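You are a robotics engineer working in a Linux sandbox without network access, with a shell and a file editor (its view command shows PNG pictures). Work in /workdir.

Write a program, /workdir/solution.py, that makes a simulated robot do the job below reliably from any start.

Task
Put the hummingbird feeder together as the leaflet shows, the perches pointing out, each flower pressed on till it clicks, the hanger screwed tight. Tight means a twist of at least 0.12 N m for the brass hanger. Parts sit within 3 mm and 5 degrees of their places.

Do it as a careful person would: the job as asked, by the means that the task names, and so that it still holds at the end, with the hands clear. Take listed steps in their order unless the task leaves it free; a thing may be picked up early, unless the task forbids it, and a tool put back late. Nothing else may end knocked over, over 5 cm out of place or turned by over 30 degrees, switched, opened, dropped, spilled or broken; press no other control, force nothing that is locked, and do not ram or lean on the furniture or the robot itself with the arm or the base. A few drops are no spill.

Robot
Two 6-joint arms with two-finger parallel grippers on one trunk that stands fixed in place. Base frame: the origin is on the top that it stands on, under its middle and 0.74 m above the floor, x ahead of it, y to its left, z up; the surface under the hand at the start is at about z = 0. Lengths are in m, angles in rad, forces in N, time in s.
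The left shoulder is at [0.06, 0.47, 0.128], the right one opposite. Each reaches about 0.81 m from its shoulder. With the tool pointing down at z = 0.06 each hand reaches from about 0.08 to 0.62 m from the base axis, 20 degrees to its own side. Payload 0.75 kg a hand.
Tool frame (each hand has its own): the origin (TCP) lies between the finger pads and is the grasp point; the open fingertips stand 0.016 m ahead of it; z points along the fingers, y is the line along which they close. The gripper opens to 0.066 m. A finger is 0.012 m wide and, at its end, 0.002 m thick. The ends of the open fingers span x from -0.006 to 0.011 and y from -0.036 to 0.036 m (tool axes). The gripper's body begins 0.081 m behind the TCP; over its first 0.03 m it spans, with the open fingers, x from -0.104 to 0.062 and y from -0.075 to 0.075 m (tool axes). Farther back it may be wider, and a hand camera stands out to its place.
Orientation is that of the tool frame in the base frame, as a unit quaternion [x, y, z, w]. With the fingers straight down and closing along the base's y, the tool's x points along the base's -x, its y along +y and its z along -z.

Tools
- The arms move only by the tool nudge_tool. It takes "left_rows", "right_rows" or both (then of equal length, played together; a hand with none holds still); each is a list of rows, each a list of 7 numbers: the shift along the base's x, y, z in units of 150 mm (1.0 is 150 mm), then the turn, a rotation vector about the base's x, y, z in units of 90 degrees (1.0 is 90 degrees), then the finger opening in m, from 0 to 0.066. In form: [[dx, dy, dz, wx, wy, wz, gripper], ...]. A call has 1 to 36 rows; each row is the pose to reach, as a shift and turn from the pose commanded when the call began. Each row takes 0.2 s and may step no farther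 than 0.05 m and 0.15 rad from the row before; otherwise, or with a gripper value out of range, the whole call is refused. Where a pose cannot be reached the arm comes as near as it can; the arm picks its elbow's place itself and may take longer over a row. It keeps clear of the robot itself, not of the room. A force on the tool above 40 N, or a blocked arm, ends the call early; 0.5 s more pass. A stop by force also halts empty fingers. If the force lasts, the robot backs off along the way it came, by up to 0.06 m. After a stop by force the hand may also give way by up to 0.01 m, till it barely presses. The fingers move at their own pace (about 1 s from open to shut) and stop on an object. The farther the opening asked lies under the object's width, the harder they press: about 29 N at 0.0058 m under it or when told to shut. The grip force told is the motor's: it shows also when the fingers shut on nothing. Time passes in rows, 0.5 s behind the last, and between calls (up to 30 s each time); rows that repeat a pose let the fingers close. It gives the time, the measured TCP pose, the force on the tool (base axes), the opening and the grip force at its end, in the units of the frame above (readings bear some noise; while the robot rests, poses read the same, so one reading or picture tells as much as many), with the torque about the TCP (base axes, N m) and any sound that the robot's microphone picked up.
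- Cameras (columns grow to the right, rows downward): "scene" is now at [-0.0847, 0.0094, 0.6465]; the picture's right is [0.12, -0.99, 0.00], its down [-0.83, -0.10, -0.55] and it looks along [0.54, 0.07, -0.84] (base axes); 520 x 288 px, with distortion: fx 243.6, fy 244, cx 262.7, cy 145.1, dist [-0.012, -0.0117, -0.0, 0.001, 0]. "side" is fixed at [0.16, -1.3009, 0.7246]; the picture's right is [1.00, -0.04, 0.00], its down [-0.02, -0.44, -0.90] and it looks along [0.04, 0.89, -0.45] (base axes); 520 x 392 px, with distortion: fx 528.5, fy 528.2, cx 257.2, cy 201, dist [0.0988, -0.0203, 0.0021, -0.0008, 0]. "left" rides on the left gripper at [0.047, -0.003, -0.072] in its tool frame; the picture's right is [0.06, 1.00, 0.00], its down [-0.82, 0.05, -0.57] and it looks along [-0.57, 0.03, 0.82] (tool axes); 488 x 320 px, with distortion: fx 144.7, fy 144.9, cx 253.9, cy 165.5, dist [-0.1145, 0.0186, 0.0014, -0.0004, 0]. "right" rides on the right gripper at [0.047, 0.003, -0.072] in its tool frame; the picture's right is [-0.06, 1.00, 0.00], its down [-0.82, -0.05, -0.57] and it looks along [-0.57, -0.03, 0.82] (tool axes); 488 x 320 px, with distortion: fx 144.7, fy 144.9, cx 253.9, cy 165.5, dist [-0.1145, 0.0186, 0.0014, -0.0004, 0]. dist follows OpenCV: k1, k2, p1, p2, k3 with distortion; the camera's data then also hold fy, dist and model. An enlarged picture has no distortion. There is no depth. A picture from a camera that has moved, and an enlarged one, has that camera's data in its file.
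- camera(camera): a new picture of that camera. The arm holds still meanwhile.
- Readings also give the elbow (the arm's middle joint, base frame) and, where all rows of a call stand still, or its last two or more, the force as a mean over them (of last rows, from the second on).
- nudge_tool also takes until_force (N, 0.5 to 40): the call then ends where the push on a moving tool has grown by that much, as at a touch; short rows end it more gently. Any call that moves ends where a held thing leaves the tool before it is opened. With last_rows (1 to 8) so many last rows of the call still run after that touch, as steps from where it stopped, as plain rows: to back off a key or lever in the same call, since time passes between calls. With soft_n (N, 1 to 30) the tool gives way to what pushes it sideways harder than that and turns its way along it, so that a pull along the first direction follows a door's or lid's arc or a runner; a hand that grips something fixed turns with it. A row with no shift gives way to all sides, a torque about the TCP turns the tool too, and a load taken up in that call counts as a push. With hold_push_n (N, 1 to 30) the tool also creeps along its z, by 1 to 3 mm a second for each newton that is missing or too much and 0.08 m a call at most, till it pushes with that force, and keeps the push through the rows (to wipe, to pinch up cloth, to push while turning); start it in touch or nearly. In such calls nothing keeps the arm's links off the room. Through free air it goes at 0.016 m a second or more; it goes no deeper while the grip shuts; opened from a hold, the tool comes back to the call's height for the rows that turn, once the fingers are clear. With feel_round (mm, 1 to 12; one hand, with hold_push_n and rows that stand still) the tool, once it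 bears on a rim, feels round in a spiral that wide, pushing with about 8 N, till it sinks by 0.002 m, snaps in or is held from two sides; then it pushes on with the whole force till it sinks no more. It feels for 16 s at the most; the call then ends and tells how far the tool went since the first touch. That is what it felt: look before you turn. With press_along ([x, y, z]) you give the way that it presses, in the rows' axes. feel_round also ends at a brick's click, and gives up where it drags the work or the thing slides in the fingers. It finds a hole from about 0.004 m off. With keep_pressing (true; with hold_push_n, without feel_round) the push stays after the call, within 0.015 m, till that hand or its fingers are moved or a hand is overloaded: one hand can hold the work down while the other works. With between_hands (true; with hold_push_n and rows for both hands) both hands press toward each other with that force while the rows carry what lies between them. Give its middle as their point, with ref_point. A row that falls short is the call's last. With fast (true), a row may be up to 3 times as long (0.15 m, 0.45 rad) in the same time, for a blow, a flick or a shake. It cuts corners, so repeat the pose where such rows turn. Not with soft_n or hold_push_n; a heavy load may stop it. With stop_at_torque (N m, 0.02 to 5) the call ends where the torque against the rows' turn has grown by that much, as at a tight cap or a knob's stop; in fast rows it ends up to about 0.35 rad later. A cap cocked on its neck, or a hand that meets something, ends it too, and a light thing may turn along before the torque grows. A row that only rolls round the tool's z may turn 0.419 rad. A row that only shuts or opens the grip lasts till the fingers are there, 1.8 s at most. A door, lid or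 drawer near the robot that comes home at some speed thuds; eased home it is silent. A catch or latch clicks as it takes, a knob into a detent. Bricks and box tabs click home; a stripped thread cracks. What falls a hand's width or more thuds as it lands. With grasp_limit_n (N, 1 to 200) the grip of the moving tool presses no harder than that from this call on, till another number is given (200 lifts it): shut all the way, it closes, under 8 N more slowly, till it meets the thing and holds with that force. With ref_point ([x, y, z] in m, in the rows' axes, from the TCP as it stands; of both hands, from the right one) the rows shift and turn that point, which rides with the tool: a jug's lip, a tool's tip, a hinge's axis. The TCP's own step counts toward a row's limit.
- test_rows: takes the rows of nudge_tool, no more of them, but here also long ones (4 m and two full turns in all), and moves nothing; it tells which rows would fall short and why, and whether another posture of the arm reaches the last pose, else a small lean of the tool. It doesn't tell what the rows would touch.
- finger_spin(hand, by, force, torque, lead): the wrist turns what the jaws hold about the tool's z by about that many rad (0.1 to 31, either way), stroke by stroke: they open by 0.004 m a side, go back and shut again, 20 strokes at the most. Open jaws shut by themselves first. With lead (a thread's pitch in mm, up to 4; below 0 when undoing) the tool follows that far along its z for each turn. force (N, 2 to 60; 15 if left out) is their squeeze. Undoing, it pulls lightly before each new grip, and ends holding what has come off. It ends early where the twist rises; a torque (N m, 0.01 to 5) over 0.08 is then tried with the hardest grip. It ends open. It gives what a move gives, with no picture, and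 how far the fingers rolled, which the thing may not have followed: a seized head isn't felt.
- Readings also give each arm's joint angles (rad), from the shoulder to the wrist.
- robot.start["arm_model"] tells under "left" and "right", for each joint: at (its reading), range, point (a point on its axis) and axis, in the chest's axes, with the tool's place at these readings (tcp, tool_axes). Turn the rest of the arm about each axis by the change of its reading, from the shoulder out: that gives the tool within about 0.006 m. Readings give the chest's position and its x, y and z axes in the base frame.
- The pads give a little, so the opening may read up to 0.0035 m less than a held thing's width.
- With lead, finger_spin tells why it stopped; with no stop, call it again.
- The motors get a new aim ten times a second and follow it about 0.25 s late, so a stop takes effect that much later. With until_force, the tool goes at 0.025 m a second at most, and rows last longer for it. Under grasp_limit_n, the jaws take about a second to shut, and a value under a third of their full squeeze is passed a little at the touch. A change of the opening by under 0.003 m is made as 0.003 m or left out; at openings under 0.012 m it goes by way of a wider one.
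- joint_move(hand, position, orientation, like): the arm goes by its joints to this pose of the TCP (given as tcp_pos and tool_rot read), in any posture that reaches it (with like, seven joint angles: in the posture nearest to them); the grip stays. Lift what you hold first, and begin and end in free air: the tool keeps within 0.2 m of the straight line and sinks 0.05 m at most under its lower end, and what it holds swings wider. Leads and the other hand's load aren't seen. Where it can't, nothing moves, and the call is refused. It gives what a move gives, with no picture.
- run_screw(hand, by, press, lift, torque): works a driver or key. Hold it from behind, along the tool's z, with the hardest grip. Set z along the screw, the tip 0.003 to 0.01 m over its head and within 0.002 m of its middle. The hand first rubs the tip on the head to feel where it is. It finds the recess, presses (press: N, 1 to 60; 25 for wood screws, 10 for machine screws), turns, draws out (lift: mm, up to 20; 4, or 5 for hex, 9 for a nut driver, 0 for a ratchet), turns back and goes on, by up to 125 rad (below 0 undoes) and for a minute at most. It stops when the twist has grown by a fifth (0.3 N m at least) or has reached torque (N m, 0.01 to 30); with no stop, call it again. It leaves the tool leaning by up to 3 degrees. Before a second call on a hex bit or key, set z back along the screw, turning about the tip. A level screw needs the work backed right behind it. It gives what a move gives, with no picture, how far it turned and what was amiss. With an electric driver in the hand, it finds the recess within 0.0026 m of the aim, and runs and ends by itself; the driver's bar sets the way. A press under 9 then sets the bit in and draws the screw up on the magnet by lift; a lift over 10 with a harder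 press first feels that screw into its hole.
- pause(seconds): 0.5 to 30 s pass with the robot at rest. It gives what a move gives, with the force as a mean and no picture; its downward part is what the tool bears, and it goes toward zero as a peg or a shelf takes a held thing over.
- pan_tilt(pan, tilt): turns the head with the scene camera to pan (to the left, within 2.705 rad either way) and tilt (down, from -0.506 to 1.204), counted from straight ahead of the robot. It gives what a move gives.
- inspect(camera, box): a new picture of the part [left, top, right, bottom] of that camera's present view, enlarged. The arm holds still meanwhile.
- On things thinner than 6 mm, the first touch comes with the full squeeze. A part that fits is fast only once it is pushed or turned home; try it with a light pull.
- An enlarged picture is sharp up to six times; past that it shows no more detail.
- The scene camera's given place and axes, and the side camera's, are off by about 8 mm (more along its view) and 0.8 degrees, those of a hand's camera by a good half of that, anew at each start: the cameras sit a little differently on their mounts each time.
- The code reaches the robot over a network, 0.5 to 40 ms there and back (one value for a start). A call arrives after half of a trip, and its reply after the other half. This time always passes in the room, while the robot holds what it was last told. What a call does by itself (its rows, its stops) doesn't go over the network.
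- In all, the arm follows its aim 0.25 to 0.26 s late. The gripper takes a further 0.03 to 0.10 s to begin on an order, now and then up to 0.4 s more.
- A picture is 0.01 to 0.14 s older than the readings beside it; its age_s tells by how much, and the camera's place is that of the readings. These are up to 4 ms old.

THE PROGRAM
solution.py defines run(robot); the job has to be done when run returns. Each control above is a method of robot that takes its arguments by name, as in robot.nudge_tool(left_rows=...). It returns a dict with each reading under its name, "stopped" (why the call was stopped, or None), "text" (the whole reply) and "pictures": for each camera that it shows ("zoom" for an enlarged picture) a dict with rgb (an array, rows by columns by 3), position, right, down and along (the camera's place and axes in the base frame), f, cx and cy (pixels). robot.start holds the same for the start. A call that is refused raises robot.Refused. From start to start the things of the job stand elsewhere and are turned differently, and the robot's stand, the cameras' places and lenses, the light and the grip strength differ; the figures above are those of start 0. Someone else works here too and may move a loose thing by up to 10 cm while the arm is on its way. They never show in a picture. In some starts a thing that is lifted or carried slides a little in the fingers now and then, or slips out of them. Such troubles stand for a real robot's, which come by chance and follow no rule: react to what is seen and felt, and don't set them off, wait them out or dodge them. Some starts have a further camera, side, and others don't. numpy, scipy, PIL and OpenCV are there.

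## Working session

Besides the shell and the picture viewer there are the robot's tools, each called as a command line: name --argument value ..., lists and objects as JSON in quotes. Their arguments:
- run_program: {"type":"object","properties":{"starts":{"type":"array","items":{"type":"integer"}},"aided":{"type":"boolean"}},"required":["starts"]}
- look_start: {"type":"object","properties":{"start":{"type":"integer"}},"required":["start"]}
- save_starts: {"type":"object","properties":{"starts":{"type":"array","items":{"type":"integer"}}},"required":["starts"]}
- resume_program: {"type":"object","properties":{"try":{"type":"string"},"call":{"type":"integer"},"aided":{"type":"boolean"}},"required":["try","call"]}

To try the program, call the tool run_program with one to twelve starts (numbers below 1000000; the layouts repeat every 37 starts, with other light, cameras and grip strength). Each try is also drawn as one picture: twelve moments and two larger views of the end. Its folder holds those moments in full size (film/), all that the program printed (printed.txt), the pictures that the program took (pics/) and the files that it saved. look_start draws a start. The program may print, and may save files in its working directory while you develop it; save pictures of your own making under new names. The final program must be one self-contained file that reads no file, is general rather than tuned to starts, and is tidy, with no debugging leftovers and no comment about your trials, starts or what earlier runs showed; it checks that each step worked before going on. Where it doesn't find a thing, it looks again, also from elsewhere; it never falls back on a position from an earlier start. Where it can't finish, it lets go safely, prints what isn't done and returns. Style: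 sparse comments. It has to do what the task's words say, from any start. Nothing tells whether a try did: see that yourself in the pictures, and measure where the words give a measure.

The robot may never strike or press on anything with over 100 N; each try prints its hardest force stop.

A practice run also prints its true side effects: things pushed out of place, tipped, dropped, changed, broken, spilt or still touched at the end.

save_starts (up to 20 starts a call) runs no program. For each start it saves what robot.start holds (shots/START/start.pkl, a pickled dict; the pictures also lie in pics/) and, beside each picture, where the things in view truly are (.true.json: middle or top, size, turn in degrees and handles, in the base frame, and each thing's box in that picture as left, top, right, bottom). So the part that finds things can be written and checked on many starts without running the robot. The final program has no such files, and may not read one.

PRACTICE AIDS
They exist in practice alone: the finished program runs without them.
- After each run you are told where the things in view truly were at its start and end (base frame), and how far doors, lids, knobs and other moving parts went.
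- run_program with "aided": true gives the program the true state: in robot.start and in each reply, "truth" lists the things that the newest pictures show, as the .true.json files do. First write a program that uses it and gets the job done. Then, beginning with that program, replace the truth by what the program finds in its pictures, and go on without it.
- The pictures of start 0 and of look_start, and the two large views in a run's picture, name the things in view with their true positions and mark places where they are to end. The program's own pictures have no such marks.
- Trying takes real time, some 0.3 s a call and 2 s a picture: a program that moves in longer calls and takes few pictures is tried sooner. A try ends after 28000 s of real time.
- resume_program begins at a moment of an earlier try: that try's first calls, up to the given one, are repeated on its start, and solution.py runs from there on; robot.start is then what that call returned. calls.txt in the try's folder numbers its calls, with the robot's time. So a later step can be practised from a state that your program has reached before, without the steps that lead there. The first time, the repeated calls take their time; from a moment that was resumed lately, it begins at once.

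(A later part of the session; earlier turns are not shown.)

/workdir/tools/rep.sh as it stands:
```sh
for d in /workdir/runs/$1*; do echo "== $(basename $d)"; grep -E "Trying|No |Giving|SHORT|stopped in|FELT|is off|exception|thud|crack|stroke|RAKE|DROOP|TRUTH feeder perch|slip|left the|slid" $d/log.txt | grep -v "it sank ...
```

run_program --starts '[27,28,3,5,8,11,14,19,21,22]' --aided true

```text
start 27: the program ran to its end; ended at 1497 s after 1191 calls; force stops 2, the hardest at 48 N; side effects: none; picture: runs/050_start27/film.png
truly, at the start (base frame, m): nectar basin middle [0.28, 0.01, 0.047], turned 58.0 degrees; feeder perch middle [0.186, 0.177, 0.018], turned -108.0 degrees; feeder perch middle [0.151, 0.291, 0.015], turned 107.0 degrees; feeder perch middle [0.268, 0.193, 0.018], turned 90.0 degrees; feeder perch middle [0.382, 0.332, 0.018], turned -167.0 degrees; basin gasket middle [0.391, 0.214, 0.015], turned -90.0 degrees; feeder cover middle [0.38, -0.25, 0.027], turned -90.0 degrees; bee guard middle [0.367, -0.129, 0.007], turned 107.0 degrees; bee guard middle [0.342, -0.119, 0.007], turned -130.0 degrees; bee guard middle [0.275, -0.262, 0.023], turned -139.0 degrees; bee guard middle [0.339, -0.347, 0.023], turned 66.0 degrees; ant moat middle [0.261, 0.352, 0.023], turned -64.0 degrees; feeder flower middle [0.146, -0.054, 0.011], turned 2.0 degrees; feeder flower middle [0.115, -0.138, 0.011], turned 39.0 degrees; feeder flower middle [0.106, -0.305, 0.011], turned -48.0 degrees; feeder flower middle [0.129, -0.246, 0.011], turned 79.0 degrees
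truly, at the end (base frame, m): nectar basin middle [0.267, 0.502, 0.047], turned -4.0 degrees; feeder perch middle [0.331, 0.43, 0.016], turned -48.0 degrees; feeder perch middle [0.203, 0.575, 0.016], turned 131.0 degrees; feeder perch middle [0.339, 0.566, 0.016], turned 41.0 degrees; feeder perch middle [0.194, 0.439, 0.016], turned -139.0 degrees; basin gasket middle [0.266, 0.503, 0.027], turned 159.0 degrees; feeder cover middle [0.266, 0.503, 0.043], turned -94.0 degrees; bee guard middle [0.237, 0.537, 0.042], turned 88.0 degrees; bee guard middle [0.301, 0.533, 0.042], turned 116.0 degrees; bee guard middle [0.297, 0.468, 0.042], turned 145.0 degrees; bee guard middle [0.232, 0.472, 0.042], turned -33.0 degrees; ant moat middle [0.267, 0.502, 0.073], turned -76.0 degrees; feeder flower middle [0.236, 0.537, 0.048], turned -132.0 degrees; feeder flower middle [0.232, 0.472, 0.048], turned 164.0 degrees; feeder flower middle [0.301, 0.532, 0.048], turned -85.0 degrees; feeder flower middle [0.297, 0.468, 0.048], turned 0.0 degrees
Trying again: the views of the left hand do not agree
Trying again: the fingers do not get round the bee guard
Trying again: the basin is not where it was
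Trying again: the left arm was stopped: stopped in row 17 (left hand): the force on the tool passed its limit at 45 N (the readings are from after the
Trying again: a perch is out of reach
Trying again: a perch is out of reach
Trying again: a perch is out of reach
Trying again: a perch is out of reach
Trying again: a perch is out of reach
Trying again: a perch is out of reach
Trying again: a perch is out of reach
Trying again: a perch is out of reach
Giving up: too many attempts have failed
Not done: the perches' levelling
RESULT real 2248 s

start 28: the program ran to its end; ended at 1301 s after 1005 calls; force stops 0; side effects: none; picture: runs/050_start28/film.png
truly, at the start (base frame, m): nectar basin middle [0.337, 0.008, 0.047], turned -157.0 degrees; feeder perch middle [0.156, 0.198, 0.015], turned 164.0 degrees; feeder perch middle [0.207, 0.354, 0.018], turned 136.0 degrees; feeder perch middle [0.268, 0.193, 0.018], turned 90.0 degrees; feeder perch middle [0.268, 0.283, 0.018], turned 90.0 degrees; basin gasket middle [0.391, 0.214, 0.015], turned -90.0 degrees; feeder cover middle [0.38, -0.25, 0.027], turned -90.0 degrees; bee guard middle [0.441, -0.143, 0.023], turned -97.0 degrees; bee guard middle [0.29, -0.144, 0.023], turned -47.0 degrees; bee guard middle [0.282, -0.331, 0.023], turned 22.0 degrees; bee guard middle [0.24, -0.13, 0.013], turned -175.0 degrees; ant moat middle [0.355, 0.332, 0.023], turned -90.0 degrees; feeder flower middle [0.184, -0.11, 0.014], turned -1.0 degrees; feeder flower middle [0.161, -0.062, 0.011], turned 146.0 degrees; feeder flower middle [0.218, -0.282, 0.021], turned 1.0 degrees; feeder flower middle [0.223, -0.332, 0.021], turned -177.0 degrees
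truly, at the end (base frame, m): nectar basin middle [0.292, 0.016, 0.047], turned -174.0 degrees; feeder perch middle [0.216, 0.076, 0.016], turned 141.0 degrees; feeder perch middle [0.231, -0.06, 0.016], turned -129.0 degrees; feeder perch middle [0.367, -0.045, 0.016], turned -39.0 degrees; feeder perch middle [0.353, 0.091, 0.016], turned 51.0 degrees; basin gasket middle [0.292, 0.016, 0.027], turned -70.0 degrees; feeder cover middle [0.292, 0.015, 0.043], turned -84.0 degrees; bee guard middle [0.32, 0.051, 0.042], turned -81.0 degrees; bee guard middle [0.263, -0.019, 0.042], turned 128.0 degrees; bee guard middle [0.327, -0.013, 0.042], turned -9.0 degrees; bee guard middle [0.256, 0.045, 0.042], turned 108.0 degrees; ant moat middle [0.291, 0.016, 0.073], turned -88.0 degrees; feeder flower middle [0.256, 0.045, 0.048], turned 60.0 degrees; feeder flower middle [0.328, -0.013, 0.048], turned 51.0 degrees; feeder flower middle [0.263, -0.02, 0.048], turned 99.0 degrees; feeder flower middle [0.32, 0.052, 0.048], turned 3.0 degrees
Trying again: the gasket is not where it was
Done: the feeder is together and the hanger is tight.
RESULT real 1879 s

start 3: the program ran to its end; ended at 1853 s after 1543 calls; force stops 0; side effects: none; picture: runs/050_start3/film.png
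truly, at the start (base frame, m): nectar basin middle [0.25, 0.0, 0.047], turned -47.0 degrees; feeder perch middle [0.193, 0.193, 0.018], turned 90.0 degrees; feeder perch middle [0.193, 0.265, 0.018], turned 102.0 degrees; feeder perch middle [0.276, 0.209, 0.018], turned 54.0 degrees; feeder perch middle [0.158, 0.348, 0.016], turned -179.0 degrees; basin gasket middle [0.391, 0.214, 0.015], turned -90.0 degrees; feeder cover middle [0.38, -0.25, 0.027], turned -90.0 degrees; bee guard middle [0.336, -0.132, 0.013], turned -81.0 degrees; bee guard middle [0.238, -0.186, 0.023], turned -6.0 degrees; bee guard middle [0.387, -0.348, 0.023], turned 30.0 degrees; bee guard middle [0.285, -0.296, 0.023], turned 92.0 degrees; ant moat middle [0.349, 0.349, 0.023], turned 12.0 degrees; feeder flower middle [0.119, -0.198, 0.011], turned 95.0 degrees; feeder flower middle [0.197, -0.159, 0.021], turned 80.0 degrees; feeder flower middle [0.187, -0.329, 0.021], turned 127.0 degrees; feeder flower middle [0.17, -0.387, 0.011], turned -99.0 degrees
truly, at the end (base frame, m): nectar basin middle [0.17, 0.004, 0.047], turned -94.0 degrees; feeder perch middle [0.243, 0.067, 0.016], turned 41.0 degrees; feeder perch middle [0.097, -0.059, 0.016], turned -139.0 degrees; feeder perch middle [0.233, -0.069, 0.016], turned -49.0 degrees; feeder perch middle [0.107, 0.078, 0.016], turned 131.0 degrees; basin gasket middle [0.17, 0.004, 0.027], turned -80.0 degrees; feeder cover middle [0.17, 0.004, 0.043], turned -94.0 degrees; bee guard middle [0.14, 0.039, 0.042], turned -92.0 degrees; bee guard middle [0.135, -0.026, 0.042], turned 135.0 degrees; bee guard middle [0.204, 0.034, 0.042], turned 44.0 degrees; bee guard middle [0.199, -0.031, 0.042], turned 27.0 degrees; ant moat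 middle [0.17, 0.004, 0.073], turned 7.0 degrees; feeder flower middle [0.2, -0.031, 0.048], turned -34.0 degrees; feeder flower middle [0.135, -0.026, 0.048], turned -151.0 degrees; feeder flower middle [0.205, 0.034, 0.048], turned 131.0 degrees; feeder flower middle [0.14, 0.039, 0.048], turned 19.0 degrees
Trying again: the views of the left hand do not agree
Trying again: the perch does not go onto its seat
Trying again: the left arm finds no way to [ 93. -59.  72.]
Trying again: the left arm finds no way to [ 94. -59.  72.]
Trying again: the left arm finds no way to [ 92. -59.  73.]
Trying again: the left arm finds no way to [ 93. -59.  72.]
Trying again: the left arm finds no way to [ 93. -59.  72.]
Trying again: the left arm finds no way to [ 93. -59.  72.]
Trying again: the left arm finds no way to [ 93. -60.  72.]
Giving up: too many attempts have failed
Not done: the perches' levelling
RESULT real 2312 s

start 5: the program ran to its end; ended at 1613 s after 1161 calls; force stops 0; side effects: none; picture: runs/050_start5/film.png
truly, at the start (base frame, m): nectar basin middle [0.326, -0.006, 0.047], turned 7.0 degrees; feeder perch middle [0.174, 0.192, 0.018], turned 73.0 degrees; feeder perch middle [0.193, 0.283, 0.018], turned 90.0 degrees; feeder perch middle [0.208, 0.353, 0.018], turned 149.0 degrees; feeder perch middle [0.243, 0.181, 0.018], turned -97.0 degrees; basin gasket middle [0.391, 0.214, 0.015], turned -90.0 degrees; feeder cover middle [0.442, -0.32, 0.025], turned 176.0 degrees; bee guard middle [0.241, -0.168, 0.023], turned 24.0 degrees; bee guard middle [0.338, -0.135, 0.013], turned 152.0 degrees; bee guard middle [0.397, -0.133, 0.013], turned 126.0 degrees; bee guard middle [0.291, -0.155, 0.023], turned -37.0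 degrees; ant moat middle [0.355, 0.332, 0.023], turned -90.0 degrees; feeder flower middle [0.211, -0.225, 0.021], turned -141.0 degrees; feeder flower middle [0.122, -0.095, 0.011], turned -64.0 degrees; feeder flower middle [0.137, -0.273, 0.011], turned 110.0 degrees; feeder flower middle [0.152, -0.359, 0.011], turned 9.0 degrees
truly, at the end (base frame, m): nectar basin middle [0.245, 0.004, 0.047], turned 13.0 degrees; feeder perch middle [0.194, -0.078, 0.016], turned -122.0 degrees; feeder perch middle [0.163, 0.055, 0.016], turned 148.0 degrees; feeder perch middle [0.327, -0.047, 0.016], turned -32.0 degrees; feeder perch middle [0.296, 0.086, 0.016], turned 59.0 degrees; basin gasket middle [0.245, 0.004, 0.027], turned -64.0 degrees; feeder cover middle [0.245, 0.004, 0.043], turned -167.0 degrees; bee guard middle [0.221, -0.035, 0.042], turned 163.0 degrees; bee guard middle [0.269, 0.043, 0.042], turned 114.0 degrees; bee guard middle [0.206, 0.028, 0.042], turned 135.0 degrees; bee guard middle [0.284, -0.02, 0.042], turned -106.0 degrees; ant moat middle [0.245, 0.004, 0.073], turned -98.0 degrees; feeder flower middle [0.284, -0.02, 0.048], turned 172.0 degrees; feeder flower middle [0.22, -0.035, 0.048], turned 70.0 degrees; feeder flower middle [0.269, 0.043, 0.048], turned 174.0 degrees; feeder flower middle [0.206, 0.028, 0.048], turned 107.0 degrees
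Trying again: the flower has left the fingers
No flower sits well on the seat.
Trying again: the left arm finds no way to [160.  59.  72.]
Trying again: the left arm finds no way to [160.  60.  73.]
Trying again: the left arm finds no way to [160.  59.  73.]
Trying again: the left arm finds no way to [160.  59.  72.]
Trying again: the left arm finds no way to [160.  59.  73.]
Trying again: the left arm finds no way to [160.  59.  73.]
Trying again: the left arm finds no way to [160.  59.  72.]
Trying again: the left arm finds no way to [160.  59.  73.]
Giving up: too many attempts have failed
Not done: the perches' levelling
RESULT real 2201 s

start 8: the program ran to its end; ended at 1350 s after 1043 calls; force stops 0; side effects: none; picture: runs/050_start8/film.png
truly, at the start (base frame, m): nectar basin middle [0.303, 0.028, 0.047], turned 167.0 degrees; feeder perch middle [0.193, 0.243, 0.018], turned 90.0 degrees; feeder perch middle [0.149, 0.317, 0.013], turned -120.0 degrees; feeder perch middle [0.278, 0.254, 0.018], turned 12.0 degrees; feeder perch middle [0.265, 0.387, 0.018], turned 124.0 degrees; basin gasket middle [0.391, 0.264, 0.015], turned -90.0 degrees; feeder cover middle [0.38, -0.2, 0.027], turned -90.0 degrees; bee guard middle [0.372, -0.093, 0.023], turned 121.0 degrees; bee guard middle [0.302, -0.301, 0.023], turned 1.0 degrees; bee guard middle [0.393, -0.298, 0.023], turned 69.0 degrees; bee guard middle [0.265, -0.303, 0.023], turned -21.0 degrees; ant moat middle [0.386, 0.401, 0.023], turned -95.0 degrees; feeder flower middle [0.145, -0.073, 0.014], turned -125.0 degrees; feeder flower middle [0.13, -0.145, 0.011], turned 1.0 degrees; feeder flower middle [0.111, -0.329, 0.011], turned -175.0 degrees; feeder flower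 middle [0.23, -0.217, 0.021], turned -164.0 degrees
truly, at the end (base frame, m): nectar basin middle [0.254, 0.045, 0.047], turned -173.0 degrees; feeder perch middle [0.194, -0.031, 0.016], turned -128.0 degrees; feeder perch middle [0.313, 0.121, 0.016], turned 53.0 degrees; feeder perch middle [0.33, -0.014, 0.016], turned -38.0 degrees; feeder perch middle [0.178, 0.105, 0.016], turned 142.0 degrees; basin gasket middle [0.253, 0.046, 0.027], turned 172.0 degrees; feeder cover middle [0.254, 0.045, 0.043], turned -83.0 degrees; bee guard middle [0.226, 0.009, 0.042], turned -61.0 degrees; bee guard middle [0.218, 0.073, 0.042], turned 157.0 degrees; bee guard middle [0.282, 0.081, 0.042], turned 96.0 degrees; bee guard middle [0.29, 0.017, 0.042], turned -83.0 degrees; ant moat middle [0.253, 0.045, 0.073], turned -92.0 degrees; feeder flower middle [0.217, 0.074, 0.048], turned 98.0 degrees; feeder flower middle [0.29, 0.017, 0.048], turned -62.0 degrees; feeder flower middle [0.282, 0.081, 0.048], turned -26.0 degrees; feeder flower middle [0.225, 0.009, 0.048], turned -11.0 degrees
Trying again: the gasket is not where it was
Done: the feeder is together and the hanger is tight.
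RESULT real 1922 s

start 11: the program ran to its end; ended at 1351 s after 1008 calls; force stops 0; side effects: none; picture: runs/050_start11/film.png
truly, at the start (base frame, m): nectar basin middle [0.312, 0.002, 0.047], turned 175.0 degrees; feeder perch middle [0.171, 0.189, 0.018], turned -151.0 degrees; feeder perch middle [0.21, 0.354, 0.018], turned 12.0 degrees; feeder perch middle [0.268, 0.193, 0.018], turned 90.0 degrees; feeder perch middle [0.228, 0.275, 0.018], turned 179.0 degrees; basin gasket middle [0.391, 0.214, 0.015], turned -90.0 degrees; feeder cover middle [0.38, -0.25, 0.027], turned -90.0 degrees; bee guard middle [0.24, -0.161, 0.023], turned 110.0 degrees; bee guard middle [0.257, -0.127, 0.013], turned 134.0 degrees; bee guard middle [0.307, -0.35, 0.023], turned 72.0 degrees; bee guard middle [0.336, -0.108, 0.013], turned 146.0 degrees; ant moat middle [0.283, 0.354, 0.023], turned -84.0 degrees; feeder flower middle [0.125, -0.186, 0.011], turned 160.0 degrees; feeder flower middle [0.101, -0.122, 0.011], turned -71.0 degrees; feeder flower middle [0.173, -0.273, 0.021], turned -104.0 degrees; feeder flower middle [0.105, -0.26, 0.011], turned 92.0 degrees
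truly, at the end (base frame, m): nectar basin middle [0.21, 0.007, 0.047], turned 175.0 degrees; feeder perch middle [0.273, -0.067, 0.016], turned -49.0 degrees; feeder perch middle [0.148, 0.081, 0.016], turned 130.0 degrees; feeder perch middle [0.284, 0.07, 0.016], turned 40.0 degrees; feeder perch middle [0.136, -0.055, 0.016], turned -140.0 degrees; basin gasket middle [0.211, 0.008, 0.027], turned -95.0 degrees; feeder cover middle [0.211, 0.008, 0.043], turned -95.0 degrees; bee guard middle [0.24, -0.027, 0.042], turned 25.0 degrees; bee guard middle [0.176, -0.023, 0.042], turned -117.0 degrees; bee guard middle [0.246, 0.037, 0.042], turned 57.0 degrees; bee guard middle [0.181, 0.042, 0.042], turned -3.0 degrees; ant moat middle [0.211, 0.007, 0.073], turned -82.0 degrees; feeder flower middle [0.181, 0.043, 0.048], turned 157.0 degrees; feeder flower middle [0.175, -0.022, 0.048], turned 63.0 degrees; feeder flower middle [0.24, -0.028, 0.048], turned 155.0 degrees; feeder flower middle [0.245, 0.037, 0.048], turned 32.0 degrees
Done: the feeder is together and the hanger is tight.
RESULT real 2025 s

start 14: the program ran to its end; ended at 1366 s after 1101 calls; force stops 0; side effects: none; picture: runs/050_start14/film.png
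truly, at the start (base frame, m): nectar basin middle [0.21, 0.025, 0.047], turned 159.0 degrees; feeder perch middle [0.16, 0.181, 0.017], turned 49.0 degrees; feeder perch middle [0.166, 0.324, 0.018], turned -165.0 degrees; feeder perch middle [0.268, 0.193, 0.018], turned 90.0 degrees; feeder perch middle [0.268, 0.283, 0.018], turned 90.0 degrees; basin gasket middle [0.391, 0.214, 0.015], turned -90.0 degrees; feeder cover middle [0.43, -0.304, 0.026], turned 91.0 degrees; bee guard middle [0.301, -0.349, 0.023], turned -175.0 degrees; bee guard middle [0.242, -0.181, 0.023], turned -64.0 degrees; bee guard middle [0.374, -0.144, 0.023], turned -137.0 degrees; bee guard middle [0.431, -0.141, 0.023], turned -102.0 degrees; ant moat middle [0.375, 0.352, 0.023], turned 16.0 degrees; feeder flower middle [0.228, -0.124, 0.011], turned -125.0 degrees; feeder flower middle [0.153, -0.137, 0.011], turned 28.0 degrees; feeder flower middle [0.099, -0.26, 0.011], turned 81.0 degrees; feeder flower middle [0.138, -0.352, 0.011], turned 41.0 degrees
truly, at the end (base frame, m): nectar basin middle [0.178, 0.01, 0.047], turned 175.0 degrees; feeder perch middle [0.252, 0.073, 0.016], turned 40.0 degrees; feeder perch middle [0.116, 0.084, 0.016], turned 130.0 degrees; feeder perch middle [0.241, -0.064, 0.016], turned -49.0 degrees; feeder perch middle [0.105, -0.052, 0.016], turned -140.0 degrees; basin gasket middle [0.178, 0.011, 0.027], turned 175.0 degrees; feeder cover middle [0.178, 0.011, 0.043], turned 85.0 degrees; bee guard middle [0.149, 0.045, 0.042], turned -92.0 degrees; bee guard middle [0.214, 0.04, 0.042], turned -72.0 degrees; bee guard middle [0.208, -0.025, 0.042], turned 147.0 degrees; bee guard middle [0.143, -0.019, 0.042], turned 63.0 degrees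; ant moat middle [0.179, 0.01, 0.073], turned 12.0 degrees; feeder flower middle [0.143, -0.02, 0.048], turned -7.0 degrees; feeder flower middle [0.149, 0.045, 0.048], turned 28.0 degrees; feeder flower middle [0.208, -0.025, 0.048], turned -35.0 degrees; feeder flower middle [0.213, 0.04, 0.048], turned -22.0 degrees
Trying again: the perch does not go onto its seat
Trying again: the left arm was stopped: stopped in row 6 (left hand): the held thing left the tool; the commanded pose is now the measured one
Done: the feeder is together and the hanger is tight.
RESULT real 1865 s

start 19: the program ran to its end; ended at 1451 s after 1119 calls; force stops 0; side effects: none; picture: runs/050_start19/film.png
truly, at the start (base frame, m): nectar basin middle [0.304, 0.041, 0.047], turned -131.0 degrees; feeder perch middle [0.193, 0.243, 0.018], turned 90.0 degrees; feeder perch middle [0.375, 0.381, 0.018], turned 8.0 degrees; feeder perch middle [0.273, 0.248, 0.018], turned -66.0 degrees; feeder perch middle [0.231, 0.178, 0.014], turned 106.0 degrees; basin gasket middle [0.391, 0.264, 0.015], turned -90.0 degrees; feeder cover middle [0.392, -0.256, 0.027], turned 179.0 degrees; bee guard middle [0.352, -0.155, 0.023], turned 153.0 degrees; bee guard middle [0.239, -0.163, 0.023], turned 96.0 degrees; bee guard middle [0.32, -0.15, 0.023], turned -150.0 degrees; bee guard middle [0.328, -0.083, 0.013], turned -161.0 degrees; ant moat middle [0.274, 0.363, 0.023], turned 119.0 degrees; feeder flower middle [0.108, -0.023, 0.011], turned -171.0 degrees; feeder flower middle [0.176, -0.125, 0.021], turned -30.0 degrees; feeder flower middle [0.114, -0.241, 0.011], turned -123.0 degrees; feeder flower middle [0.175, -0.196, 0.021], turned -174.0 degrees
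truly, at the end (base frame, m): nectar basin middle [0.241, 0.052, 0.047], turned -172.0 degrees; feeder perch middle [0.319, -0.005, 0.016], turned -37.0 degrees; feeder perch middle [0.299, 0.129, 0.016], turned 53.0 degrees; feeder perch middle [0.184, -0.026, 0.016], turned -125.0 degrees; feeder perch middle [0.163, 0.109, 0.016], turned 144.0 degrees; basin gasket middle [0.241, 0.052, 0.027], turned -64.0 degrees; feeder cover middle [0.242, 0.052, 0.043], turned -171.0 degrees; bee guard middle [0.214, 0.015, 0.042], turned -49.0 degrees; bee guard middle [0.268, 0.088, 0.042], turned -42.0 degrees; bee guard middle [0.205, 0.079, 0.042], turned 8.0 degrees; bee guard middle [0.278, 0.025, 0.042], turned 179.0 degrees; ant moat middle [0.241, 0.052, 0.073], turned 111.0 degrees; feeder flower middle [0.214, 0.015, 0.048], turned -70.0 degrees; feeder flower middle [0.278, 0.024, 0.048], turned -135.0 degrees; feeder flower middle [0.268, 0.089, 0.048], turned 18.0 degrees; feeder flower middle [0.204, 0.079, 0.048], turned -54.0 degrees
Trying again: the right arm finds no way to [278.  79. 105.]
Trying again: the left arm cannot reach [240. 271.  23.]
Done: the feeder is together and the hanger is tight.
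RESULT real 2046 s

start 21: the program ran to its end; ended at 1549 s after 1081 calls; force stops 0; side effects: none; picture: runs/050_start21/film.png
truly, at the start (base frame, m): nectar basin middle [0.344, -0.003, 0.047], turned 179.0 degrees; feeder perch middle [0.19, 0.193, 0.018], turned 90.0 degrees; feeder perch middle [0.224, 0.348, 0.018], turned -58.0 degrees; feeder perch middle [0.221, 0.126, 0.012], turned -13.0 degrees; feeder perch middle [0.245, 0.273, 0.018], turned -105.0 degrees; basin gasket middle [0.388, 0.215, 0.015], turned -90.0 degrees; feeder cover middle [0.352, -0.341, 0.027], turned 170.0 degrees; bee guard middle [0.336, -0.202, 0.023], turned 65.0 degrees; bee guard middle [0.447, -0.17, 0.023], turned -175.0 degrees; bee guard middle [0.409, -0.141, 0.023], turned -49.0 degrees; bee guard middle [0.332, -0.126, 0.013], turned -111.0 degrees; ant moat middle [0.436, 0.335, 0.023], turned 109.0 degrees; feeder flower middle [0.172, -0.098, 0.011], turned -83.0 degrees; feeder flower middle [0.118, -0.224, 0.011], turned 2.0 degrees; feeder flower middle [0.197, -0.246, 0.021], turned 163.0 degrees; feeder flower middle [0.229, -0.359, 0.021], turned -75.0 degrees
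truly, at the end (base frame, m): nectar basin middle [0.19, -0.002, 0.047], turned -180.0 degrees; feeder perch middle [0.122, -0.071, 0.016], turned -136.0 degrees; feeder perch middle [0.121, 0.066, 0.016], turned 136.0 degrees; feeder perch middle [0.257, 0.067, 0.016], turned 45.0 degrees; feeder perch middle [0.258, -0.07, 0.016], turned -45.0 degrees; basin gasket middle [0.189, -0.002, 0.027], turned -89.0 degrees; feeder cover middle [0.19, -0.002, 0.043], turned 180.0 degrees; bee guard middle [0.158, -0.035, 0.042], turned -132.0 degrees; bee guard middle [0.222, -0.034, 0.042], turned 102.0 degrees; bee guard middle [0.222, 0.03, 0.042], turned -43.0 degrees; bee guard middle [0.157, 0.03, 0.042], turned -70.0 degrees; ant moat middle [0.189, -0.002, 0.073], turned 111.0 degrees; feeder flower middle [0.157, 0.03, 0.048], turned -21.0 degrees; feeder flower middle [0.157, -0.035, 0.048], turned 138.0 degrees; feeder flower middle [0.222, -0.034, 0.048], turned 87.0 degrees; feeder flower middle [0.222, 0.031, 0.048], turned -65.0 degrees
Trying again: the left arm finds no way to [124.  71.  73.]
Trying again: the left arm finds no way to [125.  72.  73.]
Done: the feeder is together and the hanger is tight.
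RESULT real 2145 s

start 22: the program ran to its end; ended at 1338 s after 1014 calls; force stops 0; side effects: none; picture: runs/050_start22/film.png
truly, at the start (base frame, m): nectar basin middle [0.343, -0.006, 0.047], turned -4.0 degrees; feeder perch middle [0.158, 0.184, 0.013], turned -76.0 degrees; feeder perch middle [0.169, 0.321, 0.018], turned 180.0 degrees; feeder perch middle [0.269, 0.211, 0.018], turned 75.0 degrees; feeder perch middle [0.302, 0.33, 0.018], turned 72.0 degrees; basin gasket middle [0.391, 0.214, 0.015], turned -90.0 degrees; feeder cover middle [0.429, -0.317, 0.026], turned -165.0 degrees; bee guard middle [0.272, -0.125, 0.013], turned 170.0 degrees; bee guard middle [0.241, -0.141, 0.023], turned -74.0 degrees; bee guard middle [0.257, -0.299, 0.023], turned -143.0 degrees; bee guard middle [0.431, -0.143, 0.023], turned -92.0 degrees; ant moat middle [0.236, 0.122, 0.018], turned 132.0 degrees; feeder flower middle [0.171, -0.06, 0.011], turned 25.0 degrees; feeder flower middle [0.125, -0.184, 0.011], turned 49.0 degrees; feeder flower middle [0.194, -0.261, 0.021], turned 22.0 degrees; feeder flower middle [0.109, -0.28, 0.011], turned -74.0 degrees
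truly, at the end (base frame, m): nectar basin middle [0.281, 0.005, 0.047], turned 17.0 degrees; feeder perch middle [0.196, 0.051, 0.016], turned 152.0 degrees; feeder perch middle [0.327, 0.09, 0.016], turned 62.0 degrees; feeder perch middle [0.366, -0.041, 0.016], turned -28.0 degrees; feeder perch middle [0.236, -0.08, 0.016], turned -119.0 degrees; basin gasket middle [0.281, 0.006, 0.027], turned -88.0 degrees; feeder cover middle [0.282, 0.005, 0.043], turned -163.0 degrees; bee guard middle [0.303, 0.046, 0.042], turned -77.0 degrees; bee guard middle [0.321, -0.016, 0.042], turned -114.0 degrees; bee guard middle [0.259, -0.035, 0.042], turned 107.0 degrees; bee guard middle [0.241, 0.027, 0.042], turned 8.0 degrees; ant moat middle [0.281, 0.006, 0.073], turned -179.0 degrees; feeder flower middle [0.259, -0.035, 0.048], turned -116.0 degrees; feeder flower middle [0.241, 0.027, 0.048], turned 139.0 degrees; feeder flower middle [0.322, -0.017, 0.048], turned -52.0 degrees; feeder flower middle [0.303, 0.046, 0.048], turned 41.0 degrees
Trying again: the ant moat sits badly in the fingers
Done: the feeder is together and the hanger is tight.
RESULT real 1923 s
```

```bash
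cd /workdir && sh tools/rep.sh 050 150 | grep -vE "stroke" | sed -E 's/#[0-9]+ score//; s/share [0-9.]+//' | cut -c1-135 | awk '/==/{n=0} {n++; if(n<200) print}' | grep -vE "DROOP" | head -120
```

```text
== 050_start11
[ 159   217]   lower .. ![-0.4 -1.9 14.4]F14 FELT[5.  1.6 0.5] gap 14.2
[ 332   433]   lower .. ![ 0.4  1.3 17.6]F14 FELT[ 1.  -5.9  3.7] gap 13.4
[ 345   451]   lower .. ![-0.1  1.3 17.6]F14 FELT[ 1.5 -5.5  3.7] gap 13.4
[ 356   468]   lower .. ![ 0.8  1.4 17.7]F14 FELT[ 1.4 -5.9  4. ] gap 13.4
[ 494   645]   lower .. ![ 1.4  0.5 15.7]F7 FELT[ 0.6 -4.7 -0.2] gap 13.4
[ 537   702]   lower .. ![-0.2  0.5 19. ]F14 FELT[ 0.8 -6.1  1.3] gap 31.2
[ 568   748]   lower .. ![-0.2  0.8 19.3]F9 FELT[-0.8 -4.   1.7] gap 31.2
[ 637   831]   lower .. ![ 1.6  2.4 18.7]F9 FELT[0.1 1.1 2.8] gap 31.2
[1007  1351] TRUTH feeder perch r 97.2 at 0.4 z 16 [0.008, 0.024] yaw 1.0 tilt 0
[1007  1351] TRUTH feeder perch r 96.5 at -0.0 z 16 [0.007, 0.025] yaw 0.0 tilt 2
[1007  1351] TRUTH feeder perch r 97.2 at 0.4 z 16 [0.007, 0.024] yaw 0.0 tilt 2
[1007  1351] TRUTH feeder perch r 96.5 at -0.0 z 16 [0.008, 0.024] yaw 0.0 tilt 0
== 050_start14
[ 164   201]   lower .. ![ 0.6 -0.7 13.7]F6 FELT[ 0.8 -0.9  0.9] gap 14.2
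Trying again: the perch does not go onto its seat
[ 279   332]   lower .. ![-0.  -2.3 14.9]F16 FELT[4.6 2.5 1.6] gap 14.2
[ 725   842]    >> nudge_tool stopped in row 6 (left hand): the held thing left the tool; the commanded pose is now the measured one
[ 726   843]    SHORT stopped in row 6 (le wanted [  51.    42.5  193.    72.   158.1 -262.4] q [ 41.   26.7 197.5  30.6 162.9 -38. ] s
Trying again: the left arm was stopped: stopped in row 6 (left hand): the held thing left the tool; the commanded pose is now the measu
[1100  1366] TRUTH feeder perch r 97.2 at 0.4 z 16 [0.007, 0.025] yaw 0.0 tilt 3
[1100  1366] TRUTH feeder perch r 96.5 at -0.0 z 16 [0.007, 0.025] yaw 0.0 tilt 2
[1100  1366] TRUTH feeder perch r 97.2 at 0.4 z 16 [0.008, 0.024] yaw 1.0 tilt 1
[1100  1366] TRUTH feeder perch r 95.8 at 0.3 z 16 [0.008, 0.024] yaw 0.0 tilt 1
== 050_start19
[ 211   289]   lower .. ![ 1.  -0.3 13.7]F11 FELT[ 0.2 -1.2 -0.2] gap 13.9
Trying again: the right arm finds no way to [278.  79. 105.]
[ 581   731]   lower .. ![ 0.3  0.8 17.8]F12 FELT[-1.2  0.   2.4] gap 31.4
Trying again: the left arm cannot reach [240. 271.  23.]
[1118  1451] TRUTH feeder perch r 96.6 at 0.8 z 16 [0.007, 0.025] yaw 0.0 tilt 3
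[1118  1451] TRUTH feeder perch r 96.4 at 0.0 z 16 [0.007, 0.025] yaw 0.0 tilt 2
[1118  1451] TRUTH feeder perch r 96.6 at 0.8 z 16 [0.008, 0.024] yaw 2.0 tilt 0
[1118  1451] TRUTH feeder perch r 96.6 at 0.8 z 16 [0.007, 0.025] yaw 1.0 tilt 2
== 050_start21
[ 370   469]   lower .. ![ 0.4  2.  16.8]F15 FELT[-1.9 -0.8  0.7] gap 13.4
[ 470   584]   lower .. ![-1.   1.4 16.5]F9 FELT[-0.8 -0.1  1.6] gap 31.4
[ 679   859]   lower .. ![-0.2  0.6  3.9]F10 FELT[0.1 0.8 0.6] gap 23.6
Trying again: the left arm finds no way to [124.  71.  73.]
Trying again: the left arm finds no way to [125.  72.  73.]
[1080  1549] TRUTH feeder perch r 96.9 at 0.4 z 16 [0.008, 0.024] yaw -1.0 tilt 1
[1080  1549] TRUTH feeder perch r 96.9 at 0.4 z 16 [0.008, 0.024] yaw 1.0 tilt 1
[1080  1549] TRUTH feeder perch r 96.2 at 0.8 z 16 [0.007, 0.025] yaw 0.0 tilt 2
[1080  1549] TRUTH feeder perch r 96.2 at 0.0 z 16 [0.008, 0.024] yaw 0.0 tilt 1
== 050_start22
[ 189   246]   lower .. ![-0.4 -0.4 12.3]F7 FELT[-0.2  0.6 -0.4] gap 14.1
[ 409   501]   lower .. ![-0.1  0.6 17.2]F12 FELT[-1.9 -1.   1.1] gap 13.5
[ 442   547]   lower .. ![ 0.   1.4 17.3]F12 FELT[2.9 8.1 8.6] gap 13.2
[ 456   576]   lower .. ![ 0.5  0.1 16.4]F12 FELT[ 3.4  0.5 15.8] gap 13.5
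[ 470   593]   lower .. ![ 0.3  0.7 17.4]F12 FELT[-1.9 -0.4  1.5] gap 13.5
[ 567   714]   lower .. ![-0.9  0.4 17.8]F13 FELT[-2.6 -1.2  2.1] gap 31.2
Trying again: the ant moat sits badly in the fingers
[1013  1338] TRUTH feeder perch r 96.6 at -0.4 z 16 [0.007, 0.025] yaw 0.0 tilt 2
[1013  1338] TRUTH feeder perch r 96.6 at -0.4 z 16 [0.007, 0.025] yaw 0.0 tilt 2
[1013  1338] TRUTH feeder perch r 96.6 at -0.4 z 16 [0.007, 0.024] yaw 0.0 tilt 1
[1013  1338] TRUTH feeder perch r 96.2 at 0.1 z 16 [0.007, 0.025] yaw -1.0 tilt 2
== 050_start27
Trying again: the views of the left hand do not agree
[ 409   507]   RAKE [np.float64(0.0), np.float64(0.3), np.float64(0.3), np.float64(3.2), np.float64(1.4)] low 3 [ 1.5 18.1  0.8]
Trying again: the fingers do not get round the bee guard
[ 474   592]   lower .. ![ 1.6  2.8 17.2]F8 FELT[-1.1 -0.   2.3] gap 13.5
[ 511   647]   lower .. ![-1.   1.1 17.2]F7 FELT[ 3.6 -7.9  2.8] gap 13.5
[ 768   959]   lower .. ![-0.1 -0.   3.5]F11 FELT[ 0.9  8.1 -0.2] gap 23.7
Trying again: the basin is not where it was
[ 783   986]    >> nudge_tool stopped in row 11 (left hand): the force on the tool passed its limit at 48 N (the readings are from afte
[ 784   987]    SHORT stopped in row 11 (l wanted [ 96.6  -0.6 220.4  -1.   87.8  34.7] q [ 76.6 -28.9 225.6  -4.6 106.7  31.8] slack 2
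[1000  1274]    >> nudge_tool stopped in row 17 (left hand): the force on the tool passed its limit at 45 N (the readings are from afte
[1001  1275]    SHORT stopped in row 17 (l wanted [-100.2  -42.5  257.6   37.3  109.8  114.1] q [-88.  -24.7 239.4  52.8  85.6 -33.4] s
Trying again: the left arm was stopped: stopped in row 17 (left hand): the force on the tool passed its limit at 45 N (the readings are
Trying again: a perch is out of reach
Trying again: a perch is out of reach
Trying again: a perch is out of reach
Trying again: a perch is out of reach
Trying again: a perch is out of reach
Trying again: a perch is out of reach
Trying again: a perch is out of reach
Trying again: a perch is out of reach
Giving up: too many attempts have failed
[1190  1497] TRUTH feeder perch r 96.3 at 0.6 z 16 [0.008, 0.024] yaw 1.0 tilt 1
[1190  1497] TRUTH feeder perch r 97.1 at 0.2 z 16 [0.008, 0.024] yaw 0.0 tilt 1
[1190  1497] TRUTH feeder perch r 96.3 at 0.6 z 16 [0.008, 0.024] yaw 0.0 tilt 1
[1190  1497] TRUTH feeder perch r 96.4 at -0.2 z 16 [0.006, 0.025] yaw 0.0 tilt 5
== 050_start28
[ 129   162]   lower .. ![ 0.6  0.5 13.7]F11 FELT[-4.3  5.8 -0. ] gap 14.0
[ 142   181]   lower .. ![ 0.9 -0.8 14.3]F12 FELT[1.9 0.8 0.3] gap 14.0
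Trying again: the gasket is not where it was
[ 440   552]   lower .. ![ 2.   3.5 19. ]F10 FELT[ 4.2 10.  10. ] gap 13.3
[ 732   913]   lower .. ![-0.4 -0.2  4.8]F8 FELT[-1.   0.   1.1] gap 23.8
[1004  1301] TRUTH feeder perch r 96.8 at 0.7 z 16 [0.008, 0.024] yaw 0.0 tilt 0
[1004  1301] TRUTH feeder perch r 97.5 at 0.2 z 16 [0.008, 0.024] yaw 0.0 tilt 0
[1004  1301] TRUTH feeder perch r 96.7 at -0.1 z 16 [0.008, 0.024] yaw 0.0 tilt 1
[1004  1301] TRUTH feeder perch r 96.7 at -0.1 z 16 [0.008, 0.024] yaw 0.0 tilt 1
== 050_start3
Trying again: the views of the left hand do not agree
[ 216   260]   lower .. ![ 1.1  1.1 14.3]F13 FELT[-0.1 -2.4  0.1] gap 14.4
Trying again: the perch does not go onto its seat
Trying again: the left arm finds no way to [ 93. -59.  72.]
Trying again: the left arm finds no way to [ 94. -59.  72.]
Trying again: the left arm finds no way to [ 92. -59.  73.]
Trying again: the left arm finds no way to [ 93. -59.  72.]
Trying again: the left arm finds no way to [ 93. -59.  72.]
Trying again: the left arm finds no way to [ 93. -59.  72.]
Trying again: the left arm finds no way to [ 93. -60.  72.]
Giving up: too many attempts have failed
[1542  1853] TRUTH feeder perch r 96.4 at -0.2 z 16 [0.007, 0.025] yaw 0.0 tilt 2
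[1542  1853] TRUTH feeder perch r 96.4 at -0.2 z 16 [0.006, 0.025] yaw 0.0 tilt 5
[1542  1853] TRUTH feeder perch r 96.4 at -0.2 z 16 [0.008, 0.024] yaw 0.0 tilt 0
[1542  1853] TRUTH feeder perch r 97.2 at -0.6 z 16 [0.007, 0.025] yaw 0.0 tilt 3
== 050_start5
[ 344   440]   lower .. ![ 0.5  0.7 18.3]F15 FELT[-0.6 -2.4  4.2] gap 13.3
[ 503   628]   lower .. ![ 0.   0.4 18.3]F11 FELT[2.2 1.9 5.2] gap 31.4
[ 548   697]   lower .. ![ 1.   0.1 19.4]F12 FELT[-6.9 12.8  6.2] gap 30.0
Trying again: the flower has left the fingers
No flower sits well on the seat.
[ 624   796]   lower .. ![-0.   0.3 19. ]F12 FELT[-1.8 -0.1  1.7] gap 31.4
[ 679   876]   lower .. ![ 0.9  2.4 19. ]F7 FELT[ 0.8 -1.6  1.7] gap 32.7
Trying again: the left arm finds no way to [160.  59.  72.]
Trying again: the left arm finds no way to [160.  60.  73.]
Trying again: the left arm finds no way to [160.  59.  73.]
Trying again: the left arm finds no way to [160.  59.  72.]
Trying again: the left arm finds no way to [160.  59.  73.]
```

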